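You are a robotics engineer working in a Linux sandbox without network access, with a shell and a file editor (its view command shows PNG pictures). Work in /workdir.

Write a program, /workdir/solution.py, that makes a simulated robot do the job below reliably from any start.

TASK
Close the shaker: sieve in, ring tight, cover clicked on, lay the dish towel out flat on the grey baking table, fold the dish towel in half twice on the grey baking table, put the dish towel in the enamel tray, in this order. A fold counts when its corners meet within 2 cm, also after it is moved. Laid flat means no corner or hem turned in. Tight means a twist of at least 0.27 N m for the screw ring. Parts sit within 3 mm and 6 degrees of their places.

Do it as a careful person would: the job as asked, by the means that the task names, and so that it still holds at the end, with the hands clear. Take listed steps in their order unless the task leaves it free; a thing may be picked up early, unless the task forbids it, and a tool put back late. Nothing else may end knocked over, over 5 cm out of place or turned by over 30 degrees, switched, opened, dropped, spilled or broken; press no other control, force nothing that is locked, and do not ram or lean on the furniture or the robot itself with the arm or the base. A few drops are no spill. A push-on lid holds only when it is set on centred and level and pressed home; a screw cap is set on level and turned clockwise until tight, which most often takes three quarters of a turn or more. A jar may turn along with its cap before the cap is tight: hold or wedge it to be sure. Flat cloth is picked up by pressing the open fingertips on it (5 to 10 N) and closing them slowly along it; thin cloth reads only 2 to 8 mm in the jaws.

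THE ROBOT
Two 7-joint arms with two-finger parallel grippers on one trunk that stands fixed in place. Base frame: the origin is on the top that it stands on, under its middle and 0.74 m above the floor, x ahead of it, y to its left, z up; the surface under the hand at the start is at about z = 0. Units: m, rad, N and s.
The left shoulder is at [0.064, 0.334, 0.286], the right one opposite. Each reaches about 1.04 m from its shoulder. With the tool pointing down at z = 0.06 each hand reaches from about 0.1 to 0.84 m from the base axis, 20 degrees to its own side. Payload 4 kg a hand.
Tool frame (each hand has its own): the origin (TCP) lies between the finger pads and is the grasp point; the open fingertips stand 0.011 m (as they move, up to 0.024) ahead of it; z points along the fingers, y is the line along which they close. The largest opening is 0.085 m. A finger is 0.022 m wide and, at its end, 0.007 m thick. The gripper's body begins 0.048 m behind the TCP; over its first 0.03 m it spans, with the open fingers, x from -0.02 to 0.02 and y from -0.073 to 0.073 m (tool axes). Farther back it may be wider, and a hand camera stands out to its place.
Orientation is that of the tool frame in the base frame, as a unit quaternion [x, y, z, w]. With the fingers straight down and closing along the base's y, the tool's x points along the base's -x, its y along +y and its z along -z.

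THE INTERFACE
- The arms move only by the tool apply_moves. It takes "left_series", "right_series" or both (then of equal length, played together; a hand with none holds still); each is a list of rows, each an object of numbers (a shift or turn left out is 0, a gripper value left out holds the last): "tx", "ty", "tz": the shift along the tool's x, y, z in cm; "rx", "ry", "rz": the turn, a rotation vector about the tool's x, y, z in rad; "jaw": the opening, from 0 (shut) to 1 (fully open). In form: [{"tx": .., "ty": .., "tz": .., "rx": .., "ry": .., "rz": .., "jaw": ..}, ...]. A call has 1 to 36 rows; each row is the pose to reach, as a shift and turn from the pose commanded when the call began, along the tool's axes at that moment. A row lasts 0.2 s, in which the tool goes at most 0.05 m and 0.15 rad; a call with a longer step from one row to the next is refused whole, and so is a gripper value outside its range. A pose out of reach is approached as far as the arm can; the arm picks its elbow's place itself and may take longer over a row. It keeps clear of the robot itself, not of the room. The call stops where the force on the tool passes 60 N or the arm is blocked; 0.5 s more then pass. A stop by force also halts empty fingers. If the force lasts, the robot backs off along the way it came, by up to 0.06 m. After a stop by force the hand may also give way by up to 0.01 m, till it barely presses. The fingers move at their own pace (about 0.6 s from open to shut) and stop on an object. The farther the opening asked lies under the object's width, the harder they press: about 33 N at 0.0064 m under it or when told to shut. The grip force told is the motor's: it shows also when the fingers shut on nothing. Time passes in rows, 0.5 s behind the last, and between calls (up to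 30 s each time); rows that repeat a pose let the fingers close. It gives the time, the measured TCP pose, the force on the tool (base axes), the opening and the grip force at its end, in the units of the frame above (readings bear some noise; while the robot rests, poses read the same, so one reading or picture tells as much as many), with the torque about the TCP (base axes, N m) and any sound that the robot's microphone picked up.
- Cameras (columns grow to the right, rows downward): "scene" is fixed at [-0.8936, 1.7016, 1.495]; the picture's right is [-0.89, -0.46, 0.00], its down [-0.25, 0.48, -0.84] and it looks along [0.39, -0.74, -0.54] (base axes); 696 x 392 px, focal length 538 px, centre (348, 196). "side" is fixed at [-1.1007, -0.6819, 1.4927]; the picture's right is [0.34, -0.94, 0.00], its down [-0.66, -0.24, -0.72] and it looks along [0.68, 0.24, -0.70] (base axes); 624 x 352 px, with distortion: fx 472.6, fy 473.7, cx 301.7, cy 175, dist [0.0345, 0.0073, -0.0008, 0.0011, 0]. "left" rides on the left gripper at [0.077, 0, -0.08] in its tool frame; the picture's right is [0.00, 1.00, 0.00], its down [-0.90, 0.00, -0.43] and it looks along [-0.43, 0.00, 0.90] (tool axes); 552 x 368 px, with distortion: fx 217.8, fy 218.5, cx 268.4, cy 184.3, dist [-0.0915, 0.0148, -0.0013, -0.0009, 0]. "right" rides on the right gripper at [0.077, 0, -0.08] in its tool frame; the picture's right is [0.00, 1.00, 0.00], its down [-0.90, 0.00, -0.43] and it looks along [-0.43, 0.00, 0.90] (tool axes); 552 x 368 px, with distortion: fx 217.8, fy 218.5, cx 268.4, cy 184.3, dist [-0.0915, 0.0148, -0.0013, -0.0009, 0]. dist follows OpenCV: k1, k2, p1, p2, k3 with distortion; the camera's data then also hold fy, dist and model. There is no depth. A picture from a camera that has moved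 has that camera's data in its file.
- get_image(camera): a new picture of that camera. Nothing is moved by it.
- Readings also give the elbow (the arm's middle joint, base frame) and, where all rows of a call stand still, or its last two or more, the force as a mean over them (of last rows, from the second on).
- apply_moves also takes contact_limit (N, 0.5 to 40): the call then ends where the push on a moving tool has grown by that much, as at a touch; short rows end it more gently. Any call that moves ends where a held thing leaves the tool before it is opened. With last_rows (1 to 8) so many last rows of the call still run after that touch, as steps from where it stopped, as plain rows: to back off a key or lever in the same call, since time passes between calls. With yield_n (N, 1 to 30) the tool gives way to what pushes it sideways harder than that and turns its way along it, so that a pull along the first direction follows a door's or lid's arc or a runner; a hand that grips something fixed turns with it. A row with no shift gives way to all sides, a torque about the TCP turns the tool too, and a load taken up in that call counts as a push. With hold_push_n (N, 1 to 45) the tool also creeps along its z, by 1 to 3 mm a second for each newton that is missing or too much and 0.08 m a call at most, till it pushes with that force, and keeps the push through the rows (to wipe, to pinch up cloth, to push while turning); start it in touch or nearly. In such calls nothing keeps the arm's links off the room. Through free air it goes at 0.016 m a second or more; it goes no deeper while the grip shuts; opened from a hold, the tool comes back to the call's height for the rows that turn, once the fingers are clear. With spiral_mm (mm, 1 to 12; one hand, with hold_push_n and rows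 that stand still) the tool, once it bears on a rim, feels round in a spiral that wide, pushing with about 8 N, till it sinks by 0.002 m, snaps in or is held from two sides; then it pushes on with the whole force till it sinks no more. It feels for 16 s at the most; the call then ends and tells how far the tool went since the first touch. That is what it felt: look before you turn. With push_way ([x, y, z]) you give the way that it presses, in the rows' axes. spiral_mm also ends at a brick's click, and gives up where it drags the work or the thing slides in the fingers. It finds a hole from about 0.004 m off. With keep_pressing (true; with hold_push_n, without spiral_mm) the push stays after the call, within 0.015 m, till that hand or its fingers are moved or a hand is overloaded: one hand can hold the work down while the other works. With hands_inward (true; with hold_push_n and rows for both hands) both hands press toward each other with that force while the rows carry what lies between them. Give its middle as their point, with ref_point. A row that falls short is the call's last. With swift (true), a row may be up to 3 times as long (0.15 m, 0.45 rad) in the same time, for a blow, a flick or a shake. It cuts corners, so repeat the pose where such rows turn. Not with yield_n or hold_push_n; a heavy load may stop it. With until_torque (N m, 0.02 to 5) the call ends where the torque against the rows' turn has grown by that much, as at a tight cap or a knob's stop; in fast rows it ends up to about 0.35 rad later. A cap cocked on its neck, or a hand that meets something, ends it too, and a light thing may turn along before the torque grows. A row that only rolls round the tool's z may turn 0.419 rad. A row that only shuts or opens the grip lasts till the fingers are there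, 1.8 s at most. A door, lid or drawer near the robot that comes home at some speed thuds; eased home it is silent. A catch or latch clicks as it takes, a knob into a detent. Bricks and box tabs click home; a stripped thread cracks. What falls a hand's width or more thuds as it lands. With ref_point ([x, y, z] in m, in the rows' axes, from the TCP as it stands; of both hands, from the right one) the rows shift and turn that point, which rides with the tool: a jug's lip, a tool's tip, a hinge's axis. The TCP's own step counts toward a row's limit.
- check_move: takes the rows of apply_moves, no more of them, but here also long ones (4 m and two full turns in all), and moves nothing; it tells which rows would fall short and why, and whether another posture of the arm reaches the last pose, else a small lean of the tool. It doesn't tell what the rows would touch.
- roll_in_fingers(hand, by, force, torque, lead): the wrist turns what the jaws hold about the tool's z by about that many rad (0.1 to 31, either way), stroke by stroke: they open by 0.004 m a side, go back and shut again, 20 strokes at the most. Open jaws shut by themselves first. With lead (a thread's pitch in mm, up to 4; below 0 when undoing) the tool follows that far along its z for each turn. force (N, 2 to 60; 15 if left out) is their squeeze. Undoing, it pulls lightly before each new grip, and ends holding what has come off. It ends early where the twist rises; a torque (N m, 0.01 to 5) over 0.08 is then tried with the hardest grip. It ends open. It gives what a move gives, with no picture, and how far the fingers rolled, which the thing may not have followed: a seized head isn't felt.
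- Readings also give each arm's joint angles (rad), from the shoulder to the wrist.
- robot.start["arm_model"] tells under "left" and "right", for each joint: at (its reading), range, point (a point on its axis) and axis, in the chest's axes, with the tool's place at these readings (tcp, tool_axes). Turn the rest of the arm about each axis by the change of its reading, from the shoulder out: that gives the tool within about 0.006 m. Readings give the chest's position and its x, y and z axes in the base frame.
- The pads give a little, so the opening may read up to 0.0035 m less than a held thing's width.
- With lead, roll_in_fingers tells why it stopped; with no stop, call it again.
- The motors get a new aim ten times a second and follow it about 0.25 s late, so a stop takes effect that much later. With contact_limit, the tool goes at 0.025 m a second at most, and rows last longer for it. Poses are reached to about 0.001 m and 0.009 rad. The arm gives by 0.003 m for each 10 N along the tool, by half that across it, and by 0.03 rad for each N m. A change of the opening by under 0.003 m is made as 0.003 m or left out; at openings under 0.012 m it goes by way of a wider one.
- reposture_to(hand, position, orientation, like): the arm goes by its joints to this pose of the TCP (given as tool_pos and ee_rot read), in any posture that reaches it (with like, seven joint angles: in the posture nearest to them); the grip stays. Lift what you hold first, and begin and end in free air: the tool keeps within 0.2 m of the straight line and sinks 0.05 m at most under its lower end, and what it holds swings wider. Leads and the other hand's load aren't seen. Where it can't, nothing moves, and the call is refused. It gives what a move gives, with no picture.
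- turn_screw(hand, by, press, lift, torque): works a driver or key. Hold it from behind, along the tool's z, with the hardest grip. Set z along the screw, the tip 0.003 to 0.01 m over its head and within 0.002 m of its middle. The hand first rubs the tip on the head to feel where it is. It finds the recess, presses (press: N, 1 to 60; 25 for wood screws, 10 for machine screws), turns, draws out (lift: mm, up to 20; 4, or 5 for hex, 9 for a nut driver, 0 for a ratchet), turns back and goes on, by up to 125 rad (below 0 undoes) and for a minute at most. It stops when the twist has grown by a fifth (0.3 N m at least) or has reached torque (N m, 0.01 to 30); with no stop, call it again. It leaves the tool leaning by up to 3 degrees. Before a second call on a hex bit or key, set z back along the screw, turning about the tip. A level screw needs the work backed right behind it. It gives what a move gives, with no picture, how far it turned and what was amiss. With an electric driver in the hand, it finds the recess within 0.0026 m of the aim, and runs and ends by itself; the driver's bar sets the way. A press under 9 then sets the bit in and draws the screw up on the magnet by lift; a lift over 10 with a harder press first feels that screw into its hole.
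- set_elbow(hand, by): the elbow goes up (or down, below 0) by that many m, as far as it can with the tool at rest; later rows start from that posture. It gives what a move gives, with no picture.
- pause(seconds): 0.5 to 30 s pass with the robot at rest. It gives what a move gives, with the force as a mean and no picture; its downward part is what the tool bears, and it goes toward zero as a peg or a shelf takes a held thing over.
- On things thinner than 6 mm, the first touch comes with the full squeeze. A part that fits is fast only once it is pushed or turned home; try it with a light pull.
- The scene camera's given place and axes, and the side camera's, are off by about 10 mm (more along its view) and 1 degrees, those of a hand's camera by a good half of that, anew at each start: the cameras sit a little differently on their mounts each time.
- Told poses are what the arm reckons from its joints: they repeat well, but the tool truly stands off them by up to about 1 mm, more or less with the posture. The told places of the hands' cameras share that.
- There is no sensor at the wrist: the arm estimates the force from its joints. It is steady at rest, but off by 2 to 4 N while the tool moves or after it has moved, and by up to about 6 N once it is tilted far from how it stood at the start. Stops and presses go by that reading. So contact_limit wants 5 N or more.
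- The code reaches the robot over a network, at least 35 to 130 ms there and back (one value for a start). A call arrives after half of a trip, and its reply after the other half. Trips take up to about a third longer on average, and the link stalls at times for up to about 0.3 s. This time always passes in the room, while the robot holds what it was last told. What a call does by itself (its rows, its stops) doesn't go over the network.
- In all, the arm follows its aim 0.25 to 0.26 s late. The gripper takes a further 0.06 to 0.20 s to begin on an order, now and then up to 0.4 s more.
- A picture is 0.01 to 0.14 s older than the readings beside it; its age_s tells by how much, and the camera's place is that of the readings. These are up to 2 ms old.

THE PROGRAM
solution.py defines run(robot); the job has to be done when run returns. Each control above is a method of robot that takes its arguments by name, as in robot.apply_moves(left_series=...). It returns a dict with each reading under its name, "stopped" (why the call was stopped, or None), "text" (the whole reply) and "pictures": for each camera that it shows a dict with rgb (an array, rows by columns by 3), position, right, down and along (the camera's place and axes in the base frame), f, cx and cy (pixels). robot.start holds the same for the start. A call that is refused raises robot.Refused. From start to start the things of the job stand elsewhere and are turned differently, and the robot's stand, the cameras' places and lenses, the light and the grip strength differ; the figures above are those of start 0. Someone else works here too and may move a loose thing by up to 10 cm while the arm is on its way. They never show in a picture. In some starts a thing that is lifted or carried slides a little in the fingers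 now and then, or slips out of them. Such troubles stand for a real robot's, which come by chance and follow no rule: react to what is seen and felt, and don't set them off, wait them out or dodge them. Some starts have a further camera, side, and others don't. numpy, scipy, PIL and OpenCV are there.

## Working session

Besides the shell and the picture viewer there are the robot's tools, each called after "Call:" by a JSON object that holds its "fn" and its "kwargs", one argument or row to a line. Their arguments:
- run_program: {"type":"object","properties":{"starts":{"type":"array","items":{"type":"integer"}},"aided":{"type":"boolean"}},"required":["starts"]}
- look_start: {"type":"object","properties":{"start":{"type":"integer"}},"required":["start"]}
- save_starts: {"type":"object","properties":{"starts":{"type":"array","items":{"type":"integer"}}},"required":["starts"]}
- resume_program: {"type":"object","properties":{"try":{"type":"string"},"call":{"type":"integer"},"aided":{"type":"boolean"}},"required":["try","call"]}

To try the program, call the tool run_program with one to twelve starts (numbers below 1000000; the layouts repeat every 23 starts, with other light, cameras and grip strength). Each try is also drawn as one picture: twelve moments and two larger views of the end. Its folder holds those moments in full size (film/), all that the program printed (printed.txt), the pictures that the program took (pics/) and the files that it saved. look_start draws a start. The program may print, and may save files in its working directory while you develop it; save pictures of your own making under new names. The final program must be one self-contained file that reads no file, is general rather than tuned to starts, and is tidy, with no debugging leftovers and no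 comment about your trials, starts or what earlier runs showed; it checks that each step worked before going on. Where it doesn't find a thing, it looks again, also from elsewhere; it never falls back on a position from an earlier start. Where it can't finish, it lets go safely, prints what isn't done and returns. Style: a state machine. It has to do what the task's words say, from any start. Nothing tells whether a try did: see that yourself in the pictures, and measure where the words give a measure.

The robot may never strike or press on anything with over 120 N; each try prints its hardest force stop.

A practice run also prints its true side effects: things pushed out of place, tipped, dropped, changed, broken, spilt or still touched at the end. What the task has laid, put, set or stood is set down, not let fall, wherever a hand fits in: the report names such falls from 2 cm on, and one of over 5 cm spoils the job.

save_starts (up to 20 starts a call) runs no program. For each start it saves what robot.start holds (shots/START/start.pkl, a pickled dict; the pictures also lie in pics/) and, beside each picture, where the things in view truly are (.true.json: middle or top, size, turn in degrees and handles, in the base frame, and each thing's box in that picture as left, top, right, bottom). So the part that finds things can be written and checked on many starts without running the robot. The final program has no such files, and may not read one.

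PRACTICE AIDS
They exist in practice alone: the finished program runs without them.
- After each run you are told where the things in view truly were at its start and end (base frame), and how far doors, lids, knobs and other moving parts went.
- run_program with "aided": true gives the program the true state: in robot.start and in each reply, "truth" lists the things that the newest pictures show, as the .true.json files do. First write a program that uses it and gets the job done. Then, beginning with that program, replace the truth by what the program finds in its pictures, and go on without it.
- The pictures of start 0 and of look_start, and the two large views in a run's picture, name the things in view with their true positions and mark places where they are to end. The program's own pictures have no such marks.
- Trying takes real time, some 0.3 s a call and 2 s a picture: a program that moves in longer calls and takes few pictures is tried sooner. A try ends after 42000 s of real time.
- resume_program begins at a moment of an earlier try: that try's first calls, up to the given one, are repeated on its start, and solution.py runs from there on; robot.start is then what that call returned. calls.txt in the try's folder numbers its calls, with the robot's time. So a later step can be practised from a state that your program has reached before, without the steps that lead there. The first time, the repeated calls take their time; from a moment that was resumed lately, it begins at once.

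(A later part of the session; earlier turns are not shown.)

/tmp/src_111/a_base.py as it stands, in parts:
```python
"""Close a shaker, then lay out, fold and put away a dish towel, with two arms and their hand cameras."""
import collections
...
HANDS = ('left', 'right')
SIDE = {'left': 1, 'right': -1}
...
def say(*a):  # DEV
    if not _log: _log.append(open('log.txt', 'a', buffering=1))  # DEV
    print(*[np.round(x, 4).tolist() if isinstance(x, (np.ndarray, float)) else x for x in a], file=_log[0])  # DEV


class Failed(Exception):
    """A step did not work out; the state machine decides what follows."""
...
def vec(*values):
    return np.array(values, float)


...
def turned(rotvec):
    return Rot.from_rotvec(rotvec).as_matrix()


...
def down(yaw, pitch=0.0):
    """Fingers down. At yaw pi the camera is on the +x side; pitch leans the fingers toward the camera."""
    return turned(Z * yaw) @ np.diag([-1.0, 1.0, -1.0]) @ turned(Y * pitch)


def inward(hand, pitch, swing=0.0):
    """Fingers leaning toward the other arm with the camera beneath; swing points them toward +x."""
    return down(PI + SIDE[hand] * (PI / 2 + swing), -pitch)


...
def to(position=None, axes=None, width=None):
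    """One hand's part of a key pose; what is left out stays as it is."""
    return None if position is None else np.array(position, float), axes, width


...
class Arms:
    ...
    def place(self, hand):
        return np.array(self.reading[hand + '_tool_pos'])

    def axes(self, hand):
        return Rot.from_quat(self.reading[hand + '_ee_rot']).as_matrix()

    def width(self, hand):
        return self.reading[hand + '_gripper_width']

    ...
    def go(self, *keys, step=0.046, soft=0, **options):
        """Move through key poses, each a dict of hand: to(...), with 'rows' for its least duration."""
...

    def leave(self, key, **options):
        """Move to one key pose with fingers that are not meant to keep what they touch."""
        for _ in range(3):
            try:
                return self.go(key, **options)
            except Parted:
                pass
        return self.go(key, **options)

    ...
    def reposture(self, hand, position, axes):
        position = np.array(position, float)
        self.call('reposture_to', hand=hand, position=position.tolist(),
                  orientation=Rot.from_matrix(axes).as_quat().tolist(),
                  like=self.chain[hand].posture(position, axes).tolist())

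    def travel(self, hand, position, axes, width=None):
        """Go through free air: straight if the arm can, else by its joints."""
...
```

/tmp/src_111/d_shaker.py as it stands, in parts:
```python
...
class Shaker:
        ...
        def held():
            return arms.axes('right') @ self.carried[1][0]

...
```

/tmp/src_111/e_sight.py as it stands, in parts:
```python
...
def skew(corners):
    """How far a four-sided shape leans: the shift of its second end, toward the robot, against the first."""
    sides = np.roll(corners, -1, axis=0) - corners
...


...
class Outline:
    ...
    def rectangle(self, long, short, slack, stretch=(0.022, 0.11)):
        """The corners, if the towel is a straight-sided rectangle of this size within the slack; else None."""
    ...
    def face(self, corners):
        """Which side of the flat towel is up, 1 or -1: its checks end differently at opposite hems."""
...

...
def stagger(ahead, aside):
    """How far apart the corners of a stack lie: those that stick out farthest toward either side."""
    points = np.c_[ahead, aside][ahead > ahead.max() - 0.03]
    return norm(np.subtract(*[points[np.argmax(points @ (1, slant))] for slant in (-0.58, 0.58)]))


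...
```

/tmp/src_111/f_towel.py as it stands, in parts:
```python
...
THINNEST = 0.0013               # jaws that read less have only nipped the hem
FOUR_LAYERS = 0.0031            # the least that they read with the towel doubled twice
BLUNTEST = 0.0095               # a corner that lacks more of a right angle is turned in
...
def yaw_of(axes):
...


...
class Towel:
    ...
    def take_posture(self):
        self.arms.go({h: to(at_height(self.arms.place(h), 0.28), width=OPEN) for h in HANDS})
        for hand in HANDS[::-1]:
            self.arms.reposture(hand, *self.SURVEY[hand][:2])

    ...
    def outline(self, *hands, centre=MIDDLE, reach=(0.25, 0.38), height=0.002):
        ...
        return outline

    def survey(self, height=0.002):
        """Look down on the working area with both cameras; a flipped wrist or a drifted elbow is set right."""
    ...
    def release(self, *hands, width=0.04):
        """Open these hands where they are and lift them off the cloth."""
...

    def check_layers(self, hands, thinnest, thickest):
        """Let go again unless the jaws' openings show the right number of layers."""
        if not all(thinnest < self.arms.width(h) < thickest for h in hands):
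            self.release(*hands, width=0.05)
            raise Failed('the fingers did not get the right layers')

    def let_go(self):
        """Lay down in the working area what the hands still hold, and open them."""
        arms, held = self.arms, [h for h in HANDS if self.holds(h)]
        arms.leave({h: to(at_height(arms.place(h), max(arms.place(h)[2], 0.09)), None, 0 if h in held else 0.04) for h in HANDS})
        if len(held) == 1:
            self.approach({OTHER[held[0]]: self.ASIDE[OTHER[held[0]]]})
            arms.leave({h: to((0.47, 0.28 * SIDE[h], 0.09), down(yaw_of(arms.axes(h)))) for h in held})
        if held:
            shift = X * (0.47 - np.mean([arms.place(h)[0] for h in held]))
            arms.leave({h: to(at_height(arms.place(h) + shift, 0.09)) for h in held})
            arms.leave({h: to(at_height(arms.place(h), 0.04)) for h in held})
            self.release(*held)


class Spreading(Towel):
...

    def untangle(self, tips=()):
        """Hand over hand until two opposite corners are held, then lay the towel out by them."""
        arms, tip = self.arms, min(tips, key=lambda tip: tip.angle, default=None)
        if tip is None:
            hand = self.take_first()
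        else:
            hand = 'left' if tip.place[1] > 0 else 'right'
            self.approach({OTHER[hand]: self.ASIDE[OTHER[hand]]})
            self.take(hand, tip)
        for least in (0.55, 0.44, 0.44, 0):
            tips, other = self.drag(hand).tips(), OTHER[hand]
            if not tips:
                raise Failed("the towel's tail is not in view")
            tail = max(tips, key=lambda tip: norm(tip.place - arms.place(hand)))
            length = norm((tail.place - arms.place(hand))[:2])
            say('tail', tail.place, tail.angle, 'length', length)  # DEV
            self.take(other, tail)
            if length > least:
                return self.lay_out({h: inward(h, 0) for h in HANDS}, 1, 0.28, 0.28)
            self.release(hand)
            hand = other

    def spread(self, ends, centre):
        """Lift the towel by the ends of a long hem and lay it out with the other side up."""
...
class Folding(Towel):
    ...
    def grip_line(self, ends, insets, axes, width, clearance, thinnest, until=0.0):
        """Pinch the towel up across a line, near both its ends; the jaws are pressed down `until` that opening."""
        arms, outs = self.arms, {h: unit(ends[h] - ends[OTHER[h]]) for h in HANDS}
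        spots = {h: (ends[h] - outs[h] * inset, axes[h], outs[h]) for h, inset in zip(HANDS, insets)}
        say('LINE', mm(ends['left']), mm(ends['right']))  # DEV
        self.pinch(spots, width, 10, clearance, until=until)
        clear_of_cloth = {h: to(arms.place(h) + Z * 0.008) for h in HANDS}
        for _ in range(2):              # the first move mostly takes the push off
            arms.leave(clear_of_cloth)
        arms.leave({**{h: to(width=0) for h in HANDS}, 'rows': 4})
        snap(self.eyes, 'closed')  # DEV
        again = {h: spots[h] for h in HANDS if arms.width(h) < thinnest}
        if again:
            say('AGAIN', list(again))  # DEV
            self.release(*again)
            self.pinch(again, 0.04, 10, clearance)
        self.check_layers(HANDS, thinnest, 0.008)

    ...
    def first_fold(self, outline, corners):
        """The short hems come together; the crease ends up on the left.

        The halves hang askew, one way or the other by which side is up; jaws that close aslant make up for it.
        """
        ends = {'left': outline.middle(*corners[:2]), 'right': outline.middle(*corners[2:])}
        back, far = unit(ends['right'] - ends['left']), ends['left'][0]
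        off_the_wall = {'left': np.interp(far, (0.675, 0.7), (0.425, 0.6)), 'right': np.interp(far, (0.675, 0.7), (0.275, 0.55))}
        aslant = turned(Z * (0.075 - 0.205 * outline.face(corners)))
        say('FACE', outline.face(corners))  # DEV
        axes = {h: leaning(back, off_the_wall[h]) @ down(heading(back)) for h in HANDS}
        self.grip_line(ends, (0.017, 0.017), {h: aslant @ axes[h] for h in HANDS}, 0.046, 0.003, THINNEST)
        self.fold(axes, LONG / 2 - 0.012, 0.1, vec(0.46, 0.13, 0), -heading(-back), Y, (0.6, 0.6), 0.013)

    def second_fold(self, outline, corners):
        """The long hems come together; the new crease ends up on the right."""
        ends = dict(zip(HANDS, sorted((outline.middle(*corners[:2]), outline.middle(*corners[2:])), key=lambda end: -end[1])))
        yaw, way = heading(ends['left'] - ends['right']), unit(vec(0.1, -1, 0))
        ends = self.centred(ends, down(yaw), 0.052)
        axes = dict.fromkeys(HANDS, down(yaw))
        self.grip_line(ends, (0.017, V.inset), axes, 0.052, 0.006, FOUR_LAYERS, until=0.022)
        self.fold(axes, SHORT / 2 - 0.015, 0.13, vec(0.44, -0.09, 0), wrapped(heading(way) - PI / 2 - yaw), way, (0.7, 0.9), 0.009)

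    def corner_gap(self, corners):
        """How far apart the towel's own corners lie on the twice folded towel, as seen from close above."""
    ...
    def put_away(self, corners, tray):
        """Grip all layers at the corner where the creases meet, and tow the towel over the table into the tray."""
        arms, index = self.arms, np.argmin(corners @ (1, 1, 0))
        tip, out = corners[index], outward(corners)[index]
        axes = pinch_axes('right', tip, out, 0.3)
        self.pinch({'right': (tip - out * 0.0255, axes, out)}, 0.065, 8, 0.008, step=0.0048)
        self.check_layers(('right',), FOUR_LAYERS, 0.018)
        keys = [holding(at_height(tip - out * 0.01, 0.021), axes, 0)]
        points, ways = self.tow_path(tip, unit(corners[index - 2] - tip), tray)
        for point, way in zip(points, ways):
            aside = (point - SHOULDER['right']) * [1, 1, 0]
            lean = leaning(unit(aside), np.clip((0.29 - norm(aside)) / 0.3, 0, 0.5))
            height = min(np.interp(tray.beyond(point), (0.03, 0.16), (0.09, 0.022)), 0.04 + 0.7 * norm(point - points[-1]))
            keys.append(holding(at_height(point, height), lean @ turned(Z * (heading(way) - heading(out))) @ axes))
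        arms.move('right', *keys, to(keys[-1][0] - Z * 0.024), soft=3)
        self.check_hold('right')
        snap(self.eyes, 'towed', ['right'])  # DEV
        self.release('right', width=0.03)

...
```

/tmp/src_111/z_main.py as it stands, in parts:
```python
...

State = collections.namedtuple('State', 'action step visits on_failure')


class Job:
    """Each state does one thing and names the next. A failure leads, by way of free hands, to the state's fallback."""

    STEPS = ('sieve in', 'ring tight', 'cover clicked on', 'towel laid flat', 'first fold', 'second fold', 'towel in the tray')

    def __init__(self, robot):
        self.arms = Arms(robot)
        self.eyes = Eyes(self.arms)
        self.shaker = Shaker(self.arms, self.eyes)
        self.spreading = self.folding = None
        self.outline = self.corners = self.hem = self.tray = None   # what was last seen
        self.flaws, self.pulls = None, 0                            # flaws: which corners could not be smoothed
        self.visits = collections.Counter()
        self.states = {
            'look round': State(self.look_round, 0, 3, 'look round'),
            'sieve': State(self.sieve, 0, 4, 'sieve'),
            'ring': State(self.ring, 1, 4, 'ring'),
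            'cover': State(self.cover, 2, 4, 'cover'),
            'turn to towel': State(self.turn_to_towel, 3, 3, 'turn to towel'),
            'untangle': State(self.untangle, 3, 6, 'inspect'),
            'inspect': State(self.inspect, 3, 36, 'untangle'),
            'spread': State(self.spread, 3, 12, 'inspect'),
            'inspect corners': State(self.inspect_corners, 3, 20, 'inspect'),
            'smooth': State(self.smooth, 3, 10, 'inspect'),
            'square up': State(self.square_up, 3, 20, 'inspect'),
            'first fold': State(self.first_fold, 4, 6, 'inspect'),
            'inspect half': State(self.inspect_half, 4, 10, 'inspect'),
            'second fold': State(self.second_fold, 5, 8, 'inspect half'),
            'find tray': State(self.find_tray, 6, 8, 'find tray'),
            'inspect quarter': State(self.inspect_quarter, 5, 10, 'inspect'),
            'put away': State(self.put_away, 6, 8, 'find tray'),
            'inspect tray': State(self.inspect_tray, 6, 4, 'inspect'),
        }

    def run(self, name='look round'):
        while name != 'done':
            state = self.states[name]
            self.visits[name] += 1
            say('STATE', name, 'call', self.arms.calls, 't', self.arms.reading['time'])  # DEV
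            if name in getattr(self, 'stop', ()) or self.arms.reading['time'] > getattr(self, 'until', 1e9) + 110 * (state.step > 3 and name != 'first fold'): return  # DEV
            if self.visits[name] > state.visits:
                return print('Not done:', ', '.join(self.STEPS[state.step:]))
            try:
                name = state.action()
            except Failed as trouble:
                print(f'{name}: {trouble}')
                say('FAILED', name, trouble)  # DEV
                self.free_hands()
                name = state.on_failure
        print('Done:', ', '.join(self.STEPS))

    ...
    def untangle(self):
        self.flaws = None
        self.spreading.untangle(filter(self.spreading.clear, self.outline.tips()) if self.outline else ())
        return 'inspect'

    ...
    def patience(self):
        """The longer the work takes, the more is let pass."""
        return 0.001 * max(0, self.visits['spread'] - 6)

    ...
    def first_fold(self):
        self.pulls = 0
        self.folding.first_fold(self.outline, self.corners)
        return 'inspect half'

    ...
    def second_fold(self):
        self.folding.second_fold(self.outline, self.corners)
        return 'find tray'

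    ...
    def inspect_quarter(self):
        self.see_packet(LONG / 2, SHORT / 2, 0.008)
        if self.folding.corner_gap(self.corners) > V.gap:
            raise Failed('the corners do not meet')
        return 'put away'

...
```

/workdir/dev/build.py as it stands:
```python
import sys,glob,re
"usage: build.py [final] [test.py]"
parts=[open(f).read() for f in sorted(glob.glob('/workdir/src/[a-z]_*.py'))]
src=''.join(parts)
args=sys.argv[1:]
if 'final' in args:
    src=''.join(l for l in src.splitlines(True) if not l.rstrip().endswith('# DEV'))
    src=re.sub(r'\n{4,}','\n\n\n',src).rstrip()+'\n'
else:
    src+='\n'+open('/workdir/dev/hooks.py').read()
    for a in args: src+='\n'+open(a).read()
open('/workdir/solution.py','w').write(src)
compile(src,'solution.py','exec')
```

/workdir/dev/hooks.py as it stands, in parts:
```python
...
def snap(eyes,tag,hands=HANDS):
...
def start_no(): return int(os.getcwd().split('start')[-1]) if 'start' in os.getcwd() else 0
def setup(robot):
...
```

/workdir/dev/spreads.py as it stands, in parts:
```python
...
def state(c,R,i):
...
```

```bash
cd /workdir; grep -h -A0 FACE runs/111_start20[0125]/log.txt | tr '\n' ' '; python3 - <<'E'
import re
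def sub(f,a,b):
    s=open(f).read(); assert s.count(a)==1,(f,a,s.count(a)); open(f,'w').write(s.replace(a,b))
F='src/f_towel.py'
sub(F,"FOUR_LAYERS = 0.0031            # the least that they read with the towel doubled twice","FOUR_LAYERS = 0.0026            # the least that they read with the towel doubled twice")
sub(F,"""        for hand in HANDS[::-1]:
            self.arms.reposture(hand, *self.SURVEY[hand][:2])""","""        for hand in sorted(HANDS, key=lambda h: SIDE[h] * self.arms.place(h)[1]):   # the one more in the way goes first
            self.arms.reposture(hand, *self.SURVEY[hand][:2])""")
sub(F,"""            arms.leave({h: to((0.47, 0.28 * SIDE[h], 0.09), down(yaw_of(arms.axes(h)))) for h in held})
""","""            arms.travel(held[0], vec(0.47, 0.28 * SIDE[held[0]], 0.12), inward(held[0], 0))
""")
sub(F,'''    def check_layers(self, hands, thinnest, thickest):
        """Let go again unless the jaws' openings show the right number of layers."""
        if not all(thinnest < self.arms.width(h) < thickest for h in hands):
            self.release(*hands, width=0.05)''','''    def check_layers(self, thinnest, thickest):
        """Let go again unless the jaws' openings show the right number of layers; thinnest is given for each hand."""
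        if not all(least < self.arms.width(h) < thickest for h, least in thinnest.items()):
            self.release(*thinnest, width=0.05)''')
sub(F,"self.check_layers(('right',), FOUR_LAYERS, 0.018)","self.check_layers({'right': FOUR_LAYERS + 0.0005}, 0.018)")
sub(F,"""        clear_of_cloth = {h: to(arms.place(h) + Z * 0.008) for h in HANDS}
        for _ in range(2):              # the first move mostly takes the push off
            arms.leave(clear_of_cloth)
        arms.leave({**{h: to(width=0) for h in HANDS}, 'rows': 4})
        snap(self.eyes, 'closed')  # DEV
        again = {h: spots[h] for h in HANDS if arms.width(h) < thinnest}
""","""        clear_of_cloth = {h: to(arms.place(h) + Z * 0.0065) for h in HANDS}
        with contextlib.suppress(Parted):
            arms.go(clear_of_cloth)     # this mostly takes the push off
        arms.leave(clear_of_cloth, {'rows': 1}, {**{h: to(width=0) for h in HANDS}, 'rows': 4})
        snap(self.eyes, 'closed')  # DEV
        again = {h: spots[h] for h in HANDS if arms.width(h) < THINNEST}
""")
sub(F,"self.check_layers(HANDS, thinnest, 0.008)","self.check_layers({'left': THINNEST, 'right': thinnest}, 0.009)")
sub(F,'''        """Pinch the towel up across a line, near both its ends; the jaws are pressed down `until` that opening."""''','''        """Pinch the towel up across a line, near both its ends; the jaws are pressed down `until` that opening.

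        The right hand's jaws have to read more than `thinnest`.
        """''')
sub(F,"aslant = turned(Z * (0.075 - 0.205 * outline.face(corners)))","aslant = turned(Z * -0.2 * outline.face(corners))")
sub(F,"(0.017, V.inset), axes, 0.052, 0.006, FOUR_LAYERS, until=0.022)","(0.017, 0.025), axes, 0.052, 0.006, FOUR_LAYERS, until=V.until)")
sub('src/a_base.py','''    def leave(self, key, **options):
        """Move to one key pose with fingers that are not meant to keep what they touch."""
        for _ in range(3):
            try:
                return self.go(key, **options)
            except Parted:
                pass
        return self.go(key, **options)''','''    def leave(self, *keys, **options):
        """Move with fingers that are not meant to keep what they touch."""
        for _ in range(3):
            with contextlib.suppress(Parted):
                return self.go(*keys, **options)
        return self.go(*keys, **options)''')
sub('src/e_sight.py',"for slant in (-0.58, 0.58)","for slant in (-0.42, 0.42)")
M='src/z_main.py'
sub(M,"> V.gap:","> 0.018:")
sub(M,"""State = collections.namedtuple('State', 'action step visits on_failure')
""","""State = collections.namedtuple('State', 'action step visits on_failure')
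TIME_LIMIT = 2600               # after so many seconds the towel is not laid out any more
""")
sub(M,"""            if self.visits[name] > state.visits:
""","""            too_late = state.step <= self.STEPS.index('towel laid flat') and self.arms.reading['time'] > TIME_LIMIT
            if too_late or self.visits[name] > state.visits:
""")
s=open(M).read()
for n,v in {'untangle':20,'inspect':120,'spread':32,'inspect corners':80,'smooth':32,'square up':32,'first fold':12,'inspect half':24,'second fold':16,'find tray':16,'inspect quarter':16,'put away':10,'inspect tray':6}.items():
    s,k=re.subn(r"('%s': State\(self\.\w+, \d, )\d+"%n,r"\g<1>%d"%v,s); assert k==1
open(M,'w').write(s)
sub(M,"""        self.flaws, self.pulls = None, 0                            # flaws: which corners could not be smoothed
""","""        self.flaws = None                                           # which corners could not be smoothed
        self.spreads = self.pulls = 0                               # since the towel was last folded
""")
sub(M,"return 0.001 * max(0, self.visits['spread'] - 6)","return 0.001 * max(0, self.spreads - 5)")
sub(M,"""        self.flaws = None
        self.spreading.spread(""","""        self.flaws, self.spreads = None, self.spreads + 1
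        self.spreading.spread(""")
sub(M,"""        self.pulls = 0
        self.folding.first_fold""","""        self.flaws, self.spreads, self.pulls = None, 0, 0
        self.folding.first_fold""")
E
cat > dev/t.py <<'E'
class V:
    until={200:0.013,201:0,202:0.013,203:0.013,204:0,205:0.013,206:0,207:0.013,208:0,209:0,210:0.013,211:0}[start_no()]
def run(robot):
    job=setup(robot); job.until=1e9
    def corners():
        t=job.arms.reading['time']
        if t>300: job.stop=('inspect',); return 'inspect'
        if job.flaws is None and t<215: return 'smooth'
        if abs(skew(job.corners))>0.003 and job.pulls==0 and t<275: job.flaws=np.zeros(4,bool); return 'square up'
        job.stop=('inspect','put away'); return 'first fold'
    def packet(long,short,height):
        job.outline=job.folding.survey(height); say('STRICT',job.outline.rectangle(long,short,0.019) is not None)
        job.corners=job.outline.rectangle(long,short,0.032)
        if job.corners is None: raise Failed('no packet')
    job.see_packet=packet
    job.states['inspect corners']=State(corners,3,20,'inspect')
    job.states['find tray']=State(lambda:'inspect quarter',6,8,'inspect')
    job.states['second fold']=State(job.second_fold,5,1,'inspect half')
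    global TIME_LIMIT; TIME_LIMIT=302
    job.run('turn to towel')
E
python3 dev/build.py dev/t.py; sed -i 's/class V:.*/&/' dev/dry.py; grep -n "V\b" dev/dry.py | head; grep -n -A6 "def start_no" dev/hooks.py | head -8; mkdir -p /tmp/dry_start202 && cd /tmp/dry_start202 && timeout 200 python3 /workdir/dev/dry.py 2>&1 | tail -8 | cut -c1-200; cp -r /workdir/src /tmp/src_112
```

```text
FACE 1.0 -- FACE -1.0 -- FACE 1.0 -- FACE -1.0 -- FACE 1.0 37:def start_no(): return int(os.getcwd().split('start')[-1]) if 'start' in os.getcwd() else 0
38-def setup(robot):
39-    job=Job(robot); arms,eyes,sh=job.arms,job.eyes,job.shaker; f='/workdir/dev/state_%d.pkl'%start_no()
40-    if not os.path.exists(f):
41-        sh.prepare()
42-        pickle.dump(({h:(c.mount,c.grey) for h,c in eyes.cameras.items()},sh.can,[RING.solid(*sh.loose[RING])] if RING in sh.loose else []),open(f,'wb'))
43-    cams,can,red=pickle.load(open(f,'rb'))
    import solution as S
  File "/workdir/solution.py", line 2105, in <module>
    class V:
        until={200:0.013,201:0,202:0.013,203:0.013,204:0,205:0.013,206:0,207:0.013,208:0,209:0,210:0.013,211:0}[start_no()]
  File "/workdir/solution.py", line 2106, in V
    until={200:0.013,201:0,202:0.013,203:0.013,204:0,205:0.013,206:0,207:0.013,208:0,209:0,210:0.013,211:0}[start_no()]
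          ~~~~~~~~~~~~~~~~~~~~~~~~~~~~~~~~~~~~~~~~~~~~~~~~~~~~~~~~~~~~~~~~~~~~~~~~~~~~~~~~~~~~~~~~~~~~~~~~~^^^^^^^^^^^^
KeyError: 0
```

```bash
cd /workdir; sed -i 's/211:0}\[start_no()\]/211:0}.get(start_no(),0.013)/' dev/t.py; python3 dev/build.py dev/t.py; cd /tmp/dry_start202 && timeout 200 python3 /workdir/dev/dry.py 2>&1 | tail -5 | cut -c1-200
```

```text
/workdir/solution.py:1650: RuntimeWarning: invalid value encountered in scalar divide
  height = (reach - own_reach) / (slants[0] - slants[1])
/workdir/solution.py:2091: RuntimeWarning: invalid value encountered in cast
  def mm(v): return np.round(np.array(v)*1000).astype(int).tolist()
[1 1 1 0] 48.0; [0 0 0 0] 47.0; [1 1 0 0] 42.0; [1 0 0 0] 55.0; [1 1 0 1] 73.0; [1 1 0 1] 61.0; [1 1 1 0] 37.0; [0 0 0 1] 29.0; [1 1 1 1] 39.0; [1 0 1 0] 68.0; [1 1 0 1] 47.0; [0 0 0 0] 56.0; [1 1 1 0
```

```bash
cd /workdir; ls runs | tail -3; ls runs | grep -c '^112'; tail -22 solution.py; diff -rq src /tmp/src_112
```

```text
111_start209
111_start210
111_start211
0
    c=np.array(t['own_corners']); i=int(norm(c-corner).argmin()); return 'c%d'%i, 'd', mm((corner-c[i])@out), 'z', mm(c[i,2])

class V:
    until={200:0.013,201:0,202:0.013,203:0.013,204:0,205:0.013,206:0,207:0.013,208:0,209:0,210:0.013,211:0}.get(start_no(),0.013)
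def run(robot):
    job=setup(robot); job.until=1e9
    def corners():
        t=job.arms.reading['time']
        if t>300: job.stop=('inspect',); return 'inspect'
        if job.flaws is None and t<215: return 'smooth'
        if abs(skew(job.corners))>0.003 and job.pulls==0 and t<275: job.flaws=np.zeros(4,bool); return 'square up'
        job.stop=('inspect','put away'); return 'first fold'
    def packet(long,short,height):
        job.outline=job.folding.survey(height); say('STRICT',job.outline.rectangle(long,short,0.019) is not None)
        job.corners=job.outline.rectangle(long,short,0.032)
        if job.corners is None: raise Failed('no packet')
    job.see_packet=packet
    job.states['inspect corners']=State(corners,3,20,'inspect')
    job.states['find tray']=State(lambda:'inspect quarter',6,8,'inspect')
    job.states['second fold']=State(job.second_fold,5,1,'inspect half')
    global TIME_LIMIT; TIME_LIMIT=302
    job.run('turn to towel')
```

```bash
cd /workdir; python3 - <<'E'
def sub(f,a,b):
    s=open(f).read(); assert s.count(a)==1,(f,a,s.count(a)); open(f,'w').write(s.replace(a,b))
F='src/f_towel.py'; M='src/z_main.py'
sub(F,'''    def second_fold(self, outline, corners):
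        """The long hems come together; the new crease ends up on the right."""''','''    def second_fold(self, outline, corners, firmly):
        """The long hems come together; the new crease ends up on the right.

        The layers nest best if the jaws shut the last bit in the air; pressed down to the end, they grip more surely.
        """''')
sub(F,"until=V.until)","until=0 if firmly else 0.013)")
sub(F,"""        if not all(least < self.arms.width(h) < thickest for h, least in thinnest.items()):
            self.release(*thinnest, width=0.05)
            raise Failed('the fingers did not get the right layers')""","""        for hand, least in thinnest.items():
            width = self.arms.width(hand)
            if not least < width < thickest:
                self.release(*thinnest, width=0.05)
                raise Failed(f'the {hand} fingers did not get the right layers ({1000 * width:.1f} mm)')""")
sub(M,"self.folding.second_fold(self.outline, self.corners)","self.folding.second_fold(self.outline, self.corners, firmly=self.visits['second fold'] % 2 == 0)")
sub(M,"""        if self.folding.corner_gap(self.corners) > 0.018:
            raise Failed('the corners do not meet')""","""        gap = self.folding.corner_gap(self.corners)
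        if gap > 0.018:
            raise Failed(f'the corners lie {1000 * gap:.0f} mm apart')""")
sub(M,"TIME_LIMIT = 2600               # after so many seconds the towel is not laid out any more\n","TIME_LIMIT = 1100               # after so many seconds the towel is not laid out any more\nTROUBLE = (Failed, ValueError, IndexError, cv2.error)   # the others come of a picture that lacks what was expected\n")
sub(M,"""            except Failed as trouble:
                print(f'{name}: {trouble}')""","""            except TROUBLE as trouble:
                print(f"{name}, at {self.arms.reading['time']:.0f} s: {trouble}")""")
E
python3 dev/build.py final; python3 -m py_compile solution.py && echo ok; python3 -m pyflakes solution.py 2>&1 | head; grep -n -E "\bV\.|open\(|pickle|say\(|snap\(|truth|DEV|os\.|time\.time|draw\(|mm\(" solution.py; wc -l solution.py; python3 - <<'E'
import ast,builtins,symtable
src=open('/workdir/solution.py').read(); t=symtable.symtable(src,'s','exec')
top={s.get_name() for s in t.get_symbols() if s.is_assigned() or s.is_imported() or s.is_namespace()}
def walk(t):
    for s in t.get_symbols():
        if s.is_global() and s.is_referenced() and s.get_name() not in top and not hasattr(builtins,s.get_name()): print('UNDEFINED',s.get_name(),t.get_name())
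    for c in t.get_children(): walk(c)
walk(t)
E
tail -3 runs/111_start205/calls.txt | cut -c1-300; ls runs/111_start205/pics | tail -3; cp solution.py /tmp/final_112.py; rm -rf /tmp/src_112; cp -r src /tmp/src_112
```

```text
ok
python3.13: No module named pyflakes
1992 solution.py
270 433.8 s apply_moves
271 435.9 s apply_moves
272 436.0 s get_image
304_right.png
308_right.json
308_right.png
```

```bash
cd /workdir; printf 'class V: pass\n' > dev/t.py; python3 dev/build.py dev/t.py; grep -n "second_fold" dev/dry.py | cut -c1-250; sed -i -E 's/second_fold\(([^()]*)\)/second_fold(\1,False)/' dev/dry.py; cd /tmp/dry_start202 && timeout 200 python3 /workdir/dev/dry.py 2>&1 | grep -v -i -E "warn|height =|def mm" | tail -6 | cut -c1-160; tail -12 /workdir/dev/dry.py | cut -c1-220; cd /workdir; python3 dev/build.py final; cmp solution.py /tmp/final_112.py && echo same
```

```text
37:  for f in (job.first_fold,lambda:job.folding.second_fold(job.outline,np.array([[.28,-.1,0],[.62,-.1,0],[.62,.14,0],[.28,.14,0]])),lambda:job.folding.corner_gap(np.array([[.33,-.11,0],[.57,-.09,0],[.56,.08,0],[.31,.05,0]]))):
    try: print(f(),end=' ')
               ~^^
  File "/workdir/dev/dry.py", line 37, in <lambda>
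    for f in (job.first_fold,lambda:job.folding.second_fold(job.outline,np.array([[.28,-.1,0],[.62,-.1,0],[.62,.14,0],[.28,.14,0]])),lambda:job.folding.corner_g
                                    ~~~~~~~~~~~~~~~~~~~~~~~^^^^^^^^^^^^^^^^^^^^^^^^^^^^^^^^^^^^^^^^^^^^^^^^^^^^^^^^^^^^^^^^^^^^^^^^^
TypeError: Folding.second_fold() missing 1 required positional argument: 'firmly'
job.outline=O()
real=S.cloth_near
def fake(view,corner,out,solids):
    a,b=np.mgrid[-0.06:0.03:0.002,-0.06:0.06:0.002]; m=(np.abs(b)<-a-random.choice([0,0,0,0.02]))&(a<-random.choice([0,0,0.005,0.012,0.02])); return a[m],b[m]
S.cloth_near=fake
for i in range(25):
    t=job.arms.reading['time']; job.smooth(); print(job.flaws.astype(int),job.arms.reading['time']-t,end='; ')
job.folding.centred=lambda e,a,w:e
for i in range(6):
  for f in (job.first_fold,lambda:job.folding.second_fold(job.outline,np.array([[.28,-.1,0],[.62,-.1,0],[.62,.14,0],[.28,.14,0]])),lambda:job.folding.corner_gap(np.array([[.33,-.11,0],[.57,-.09,0],[.56,.08,0],[.31,.05,0]
    try: print(f(),end=' ')
    except Failed as e: print(e,end='; ')
same
```

```bash
cd /workdir; python3 dev/build.py dev/t.py; sed -i 's/\[.28,.14,0\]\])),lambda/[.28,.14,0]]),i%2),job.spreading.let_go,job.spreading.take_posture,lambda/; s/for i in range(25)/for i in range(1)/; s/for i in range(6)/for i in range(3)/' dev/dry.py; cd /tmp/dry_start202 && timeout 60 python3 /workdir/dev/dry.py 2>&1 | grep -v -i -E "warn|height =|def mm" | tail -4 | cut -c1-700; cd /workdir; python3 dev/build.py final; cmp solution.py /tmp/final_112.py && echo same
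```

```text
  File "/workdir/solution.py", line 164, in call
    reply = getattr(self.robot, control)(**arguments)
            ~~~~~~~^^^^^^^^^^^^^^^^^^^^^
AttributeError: 'Fake' object has no attribute 'reposture_to'
same
```

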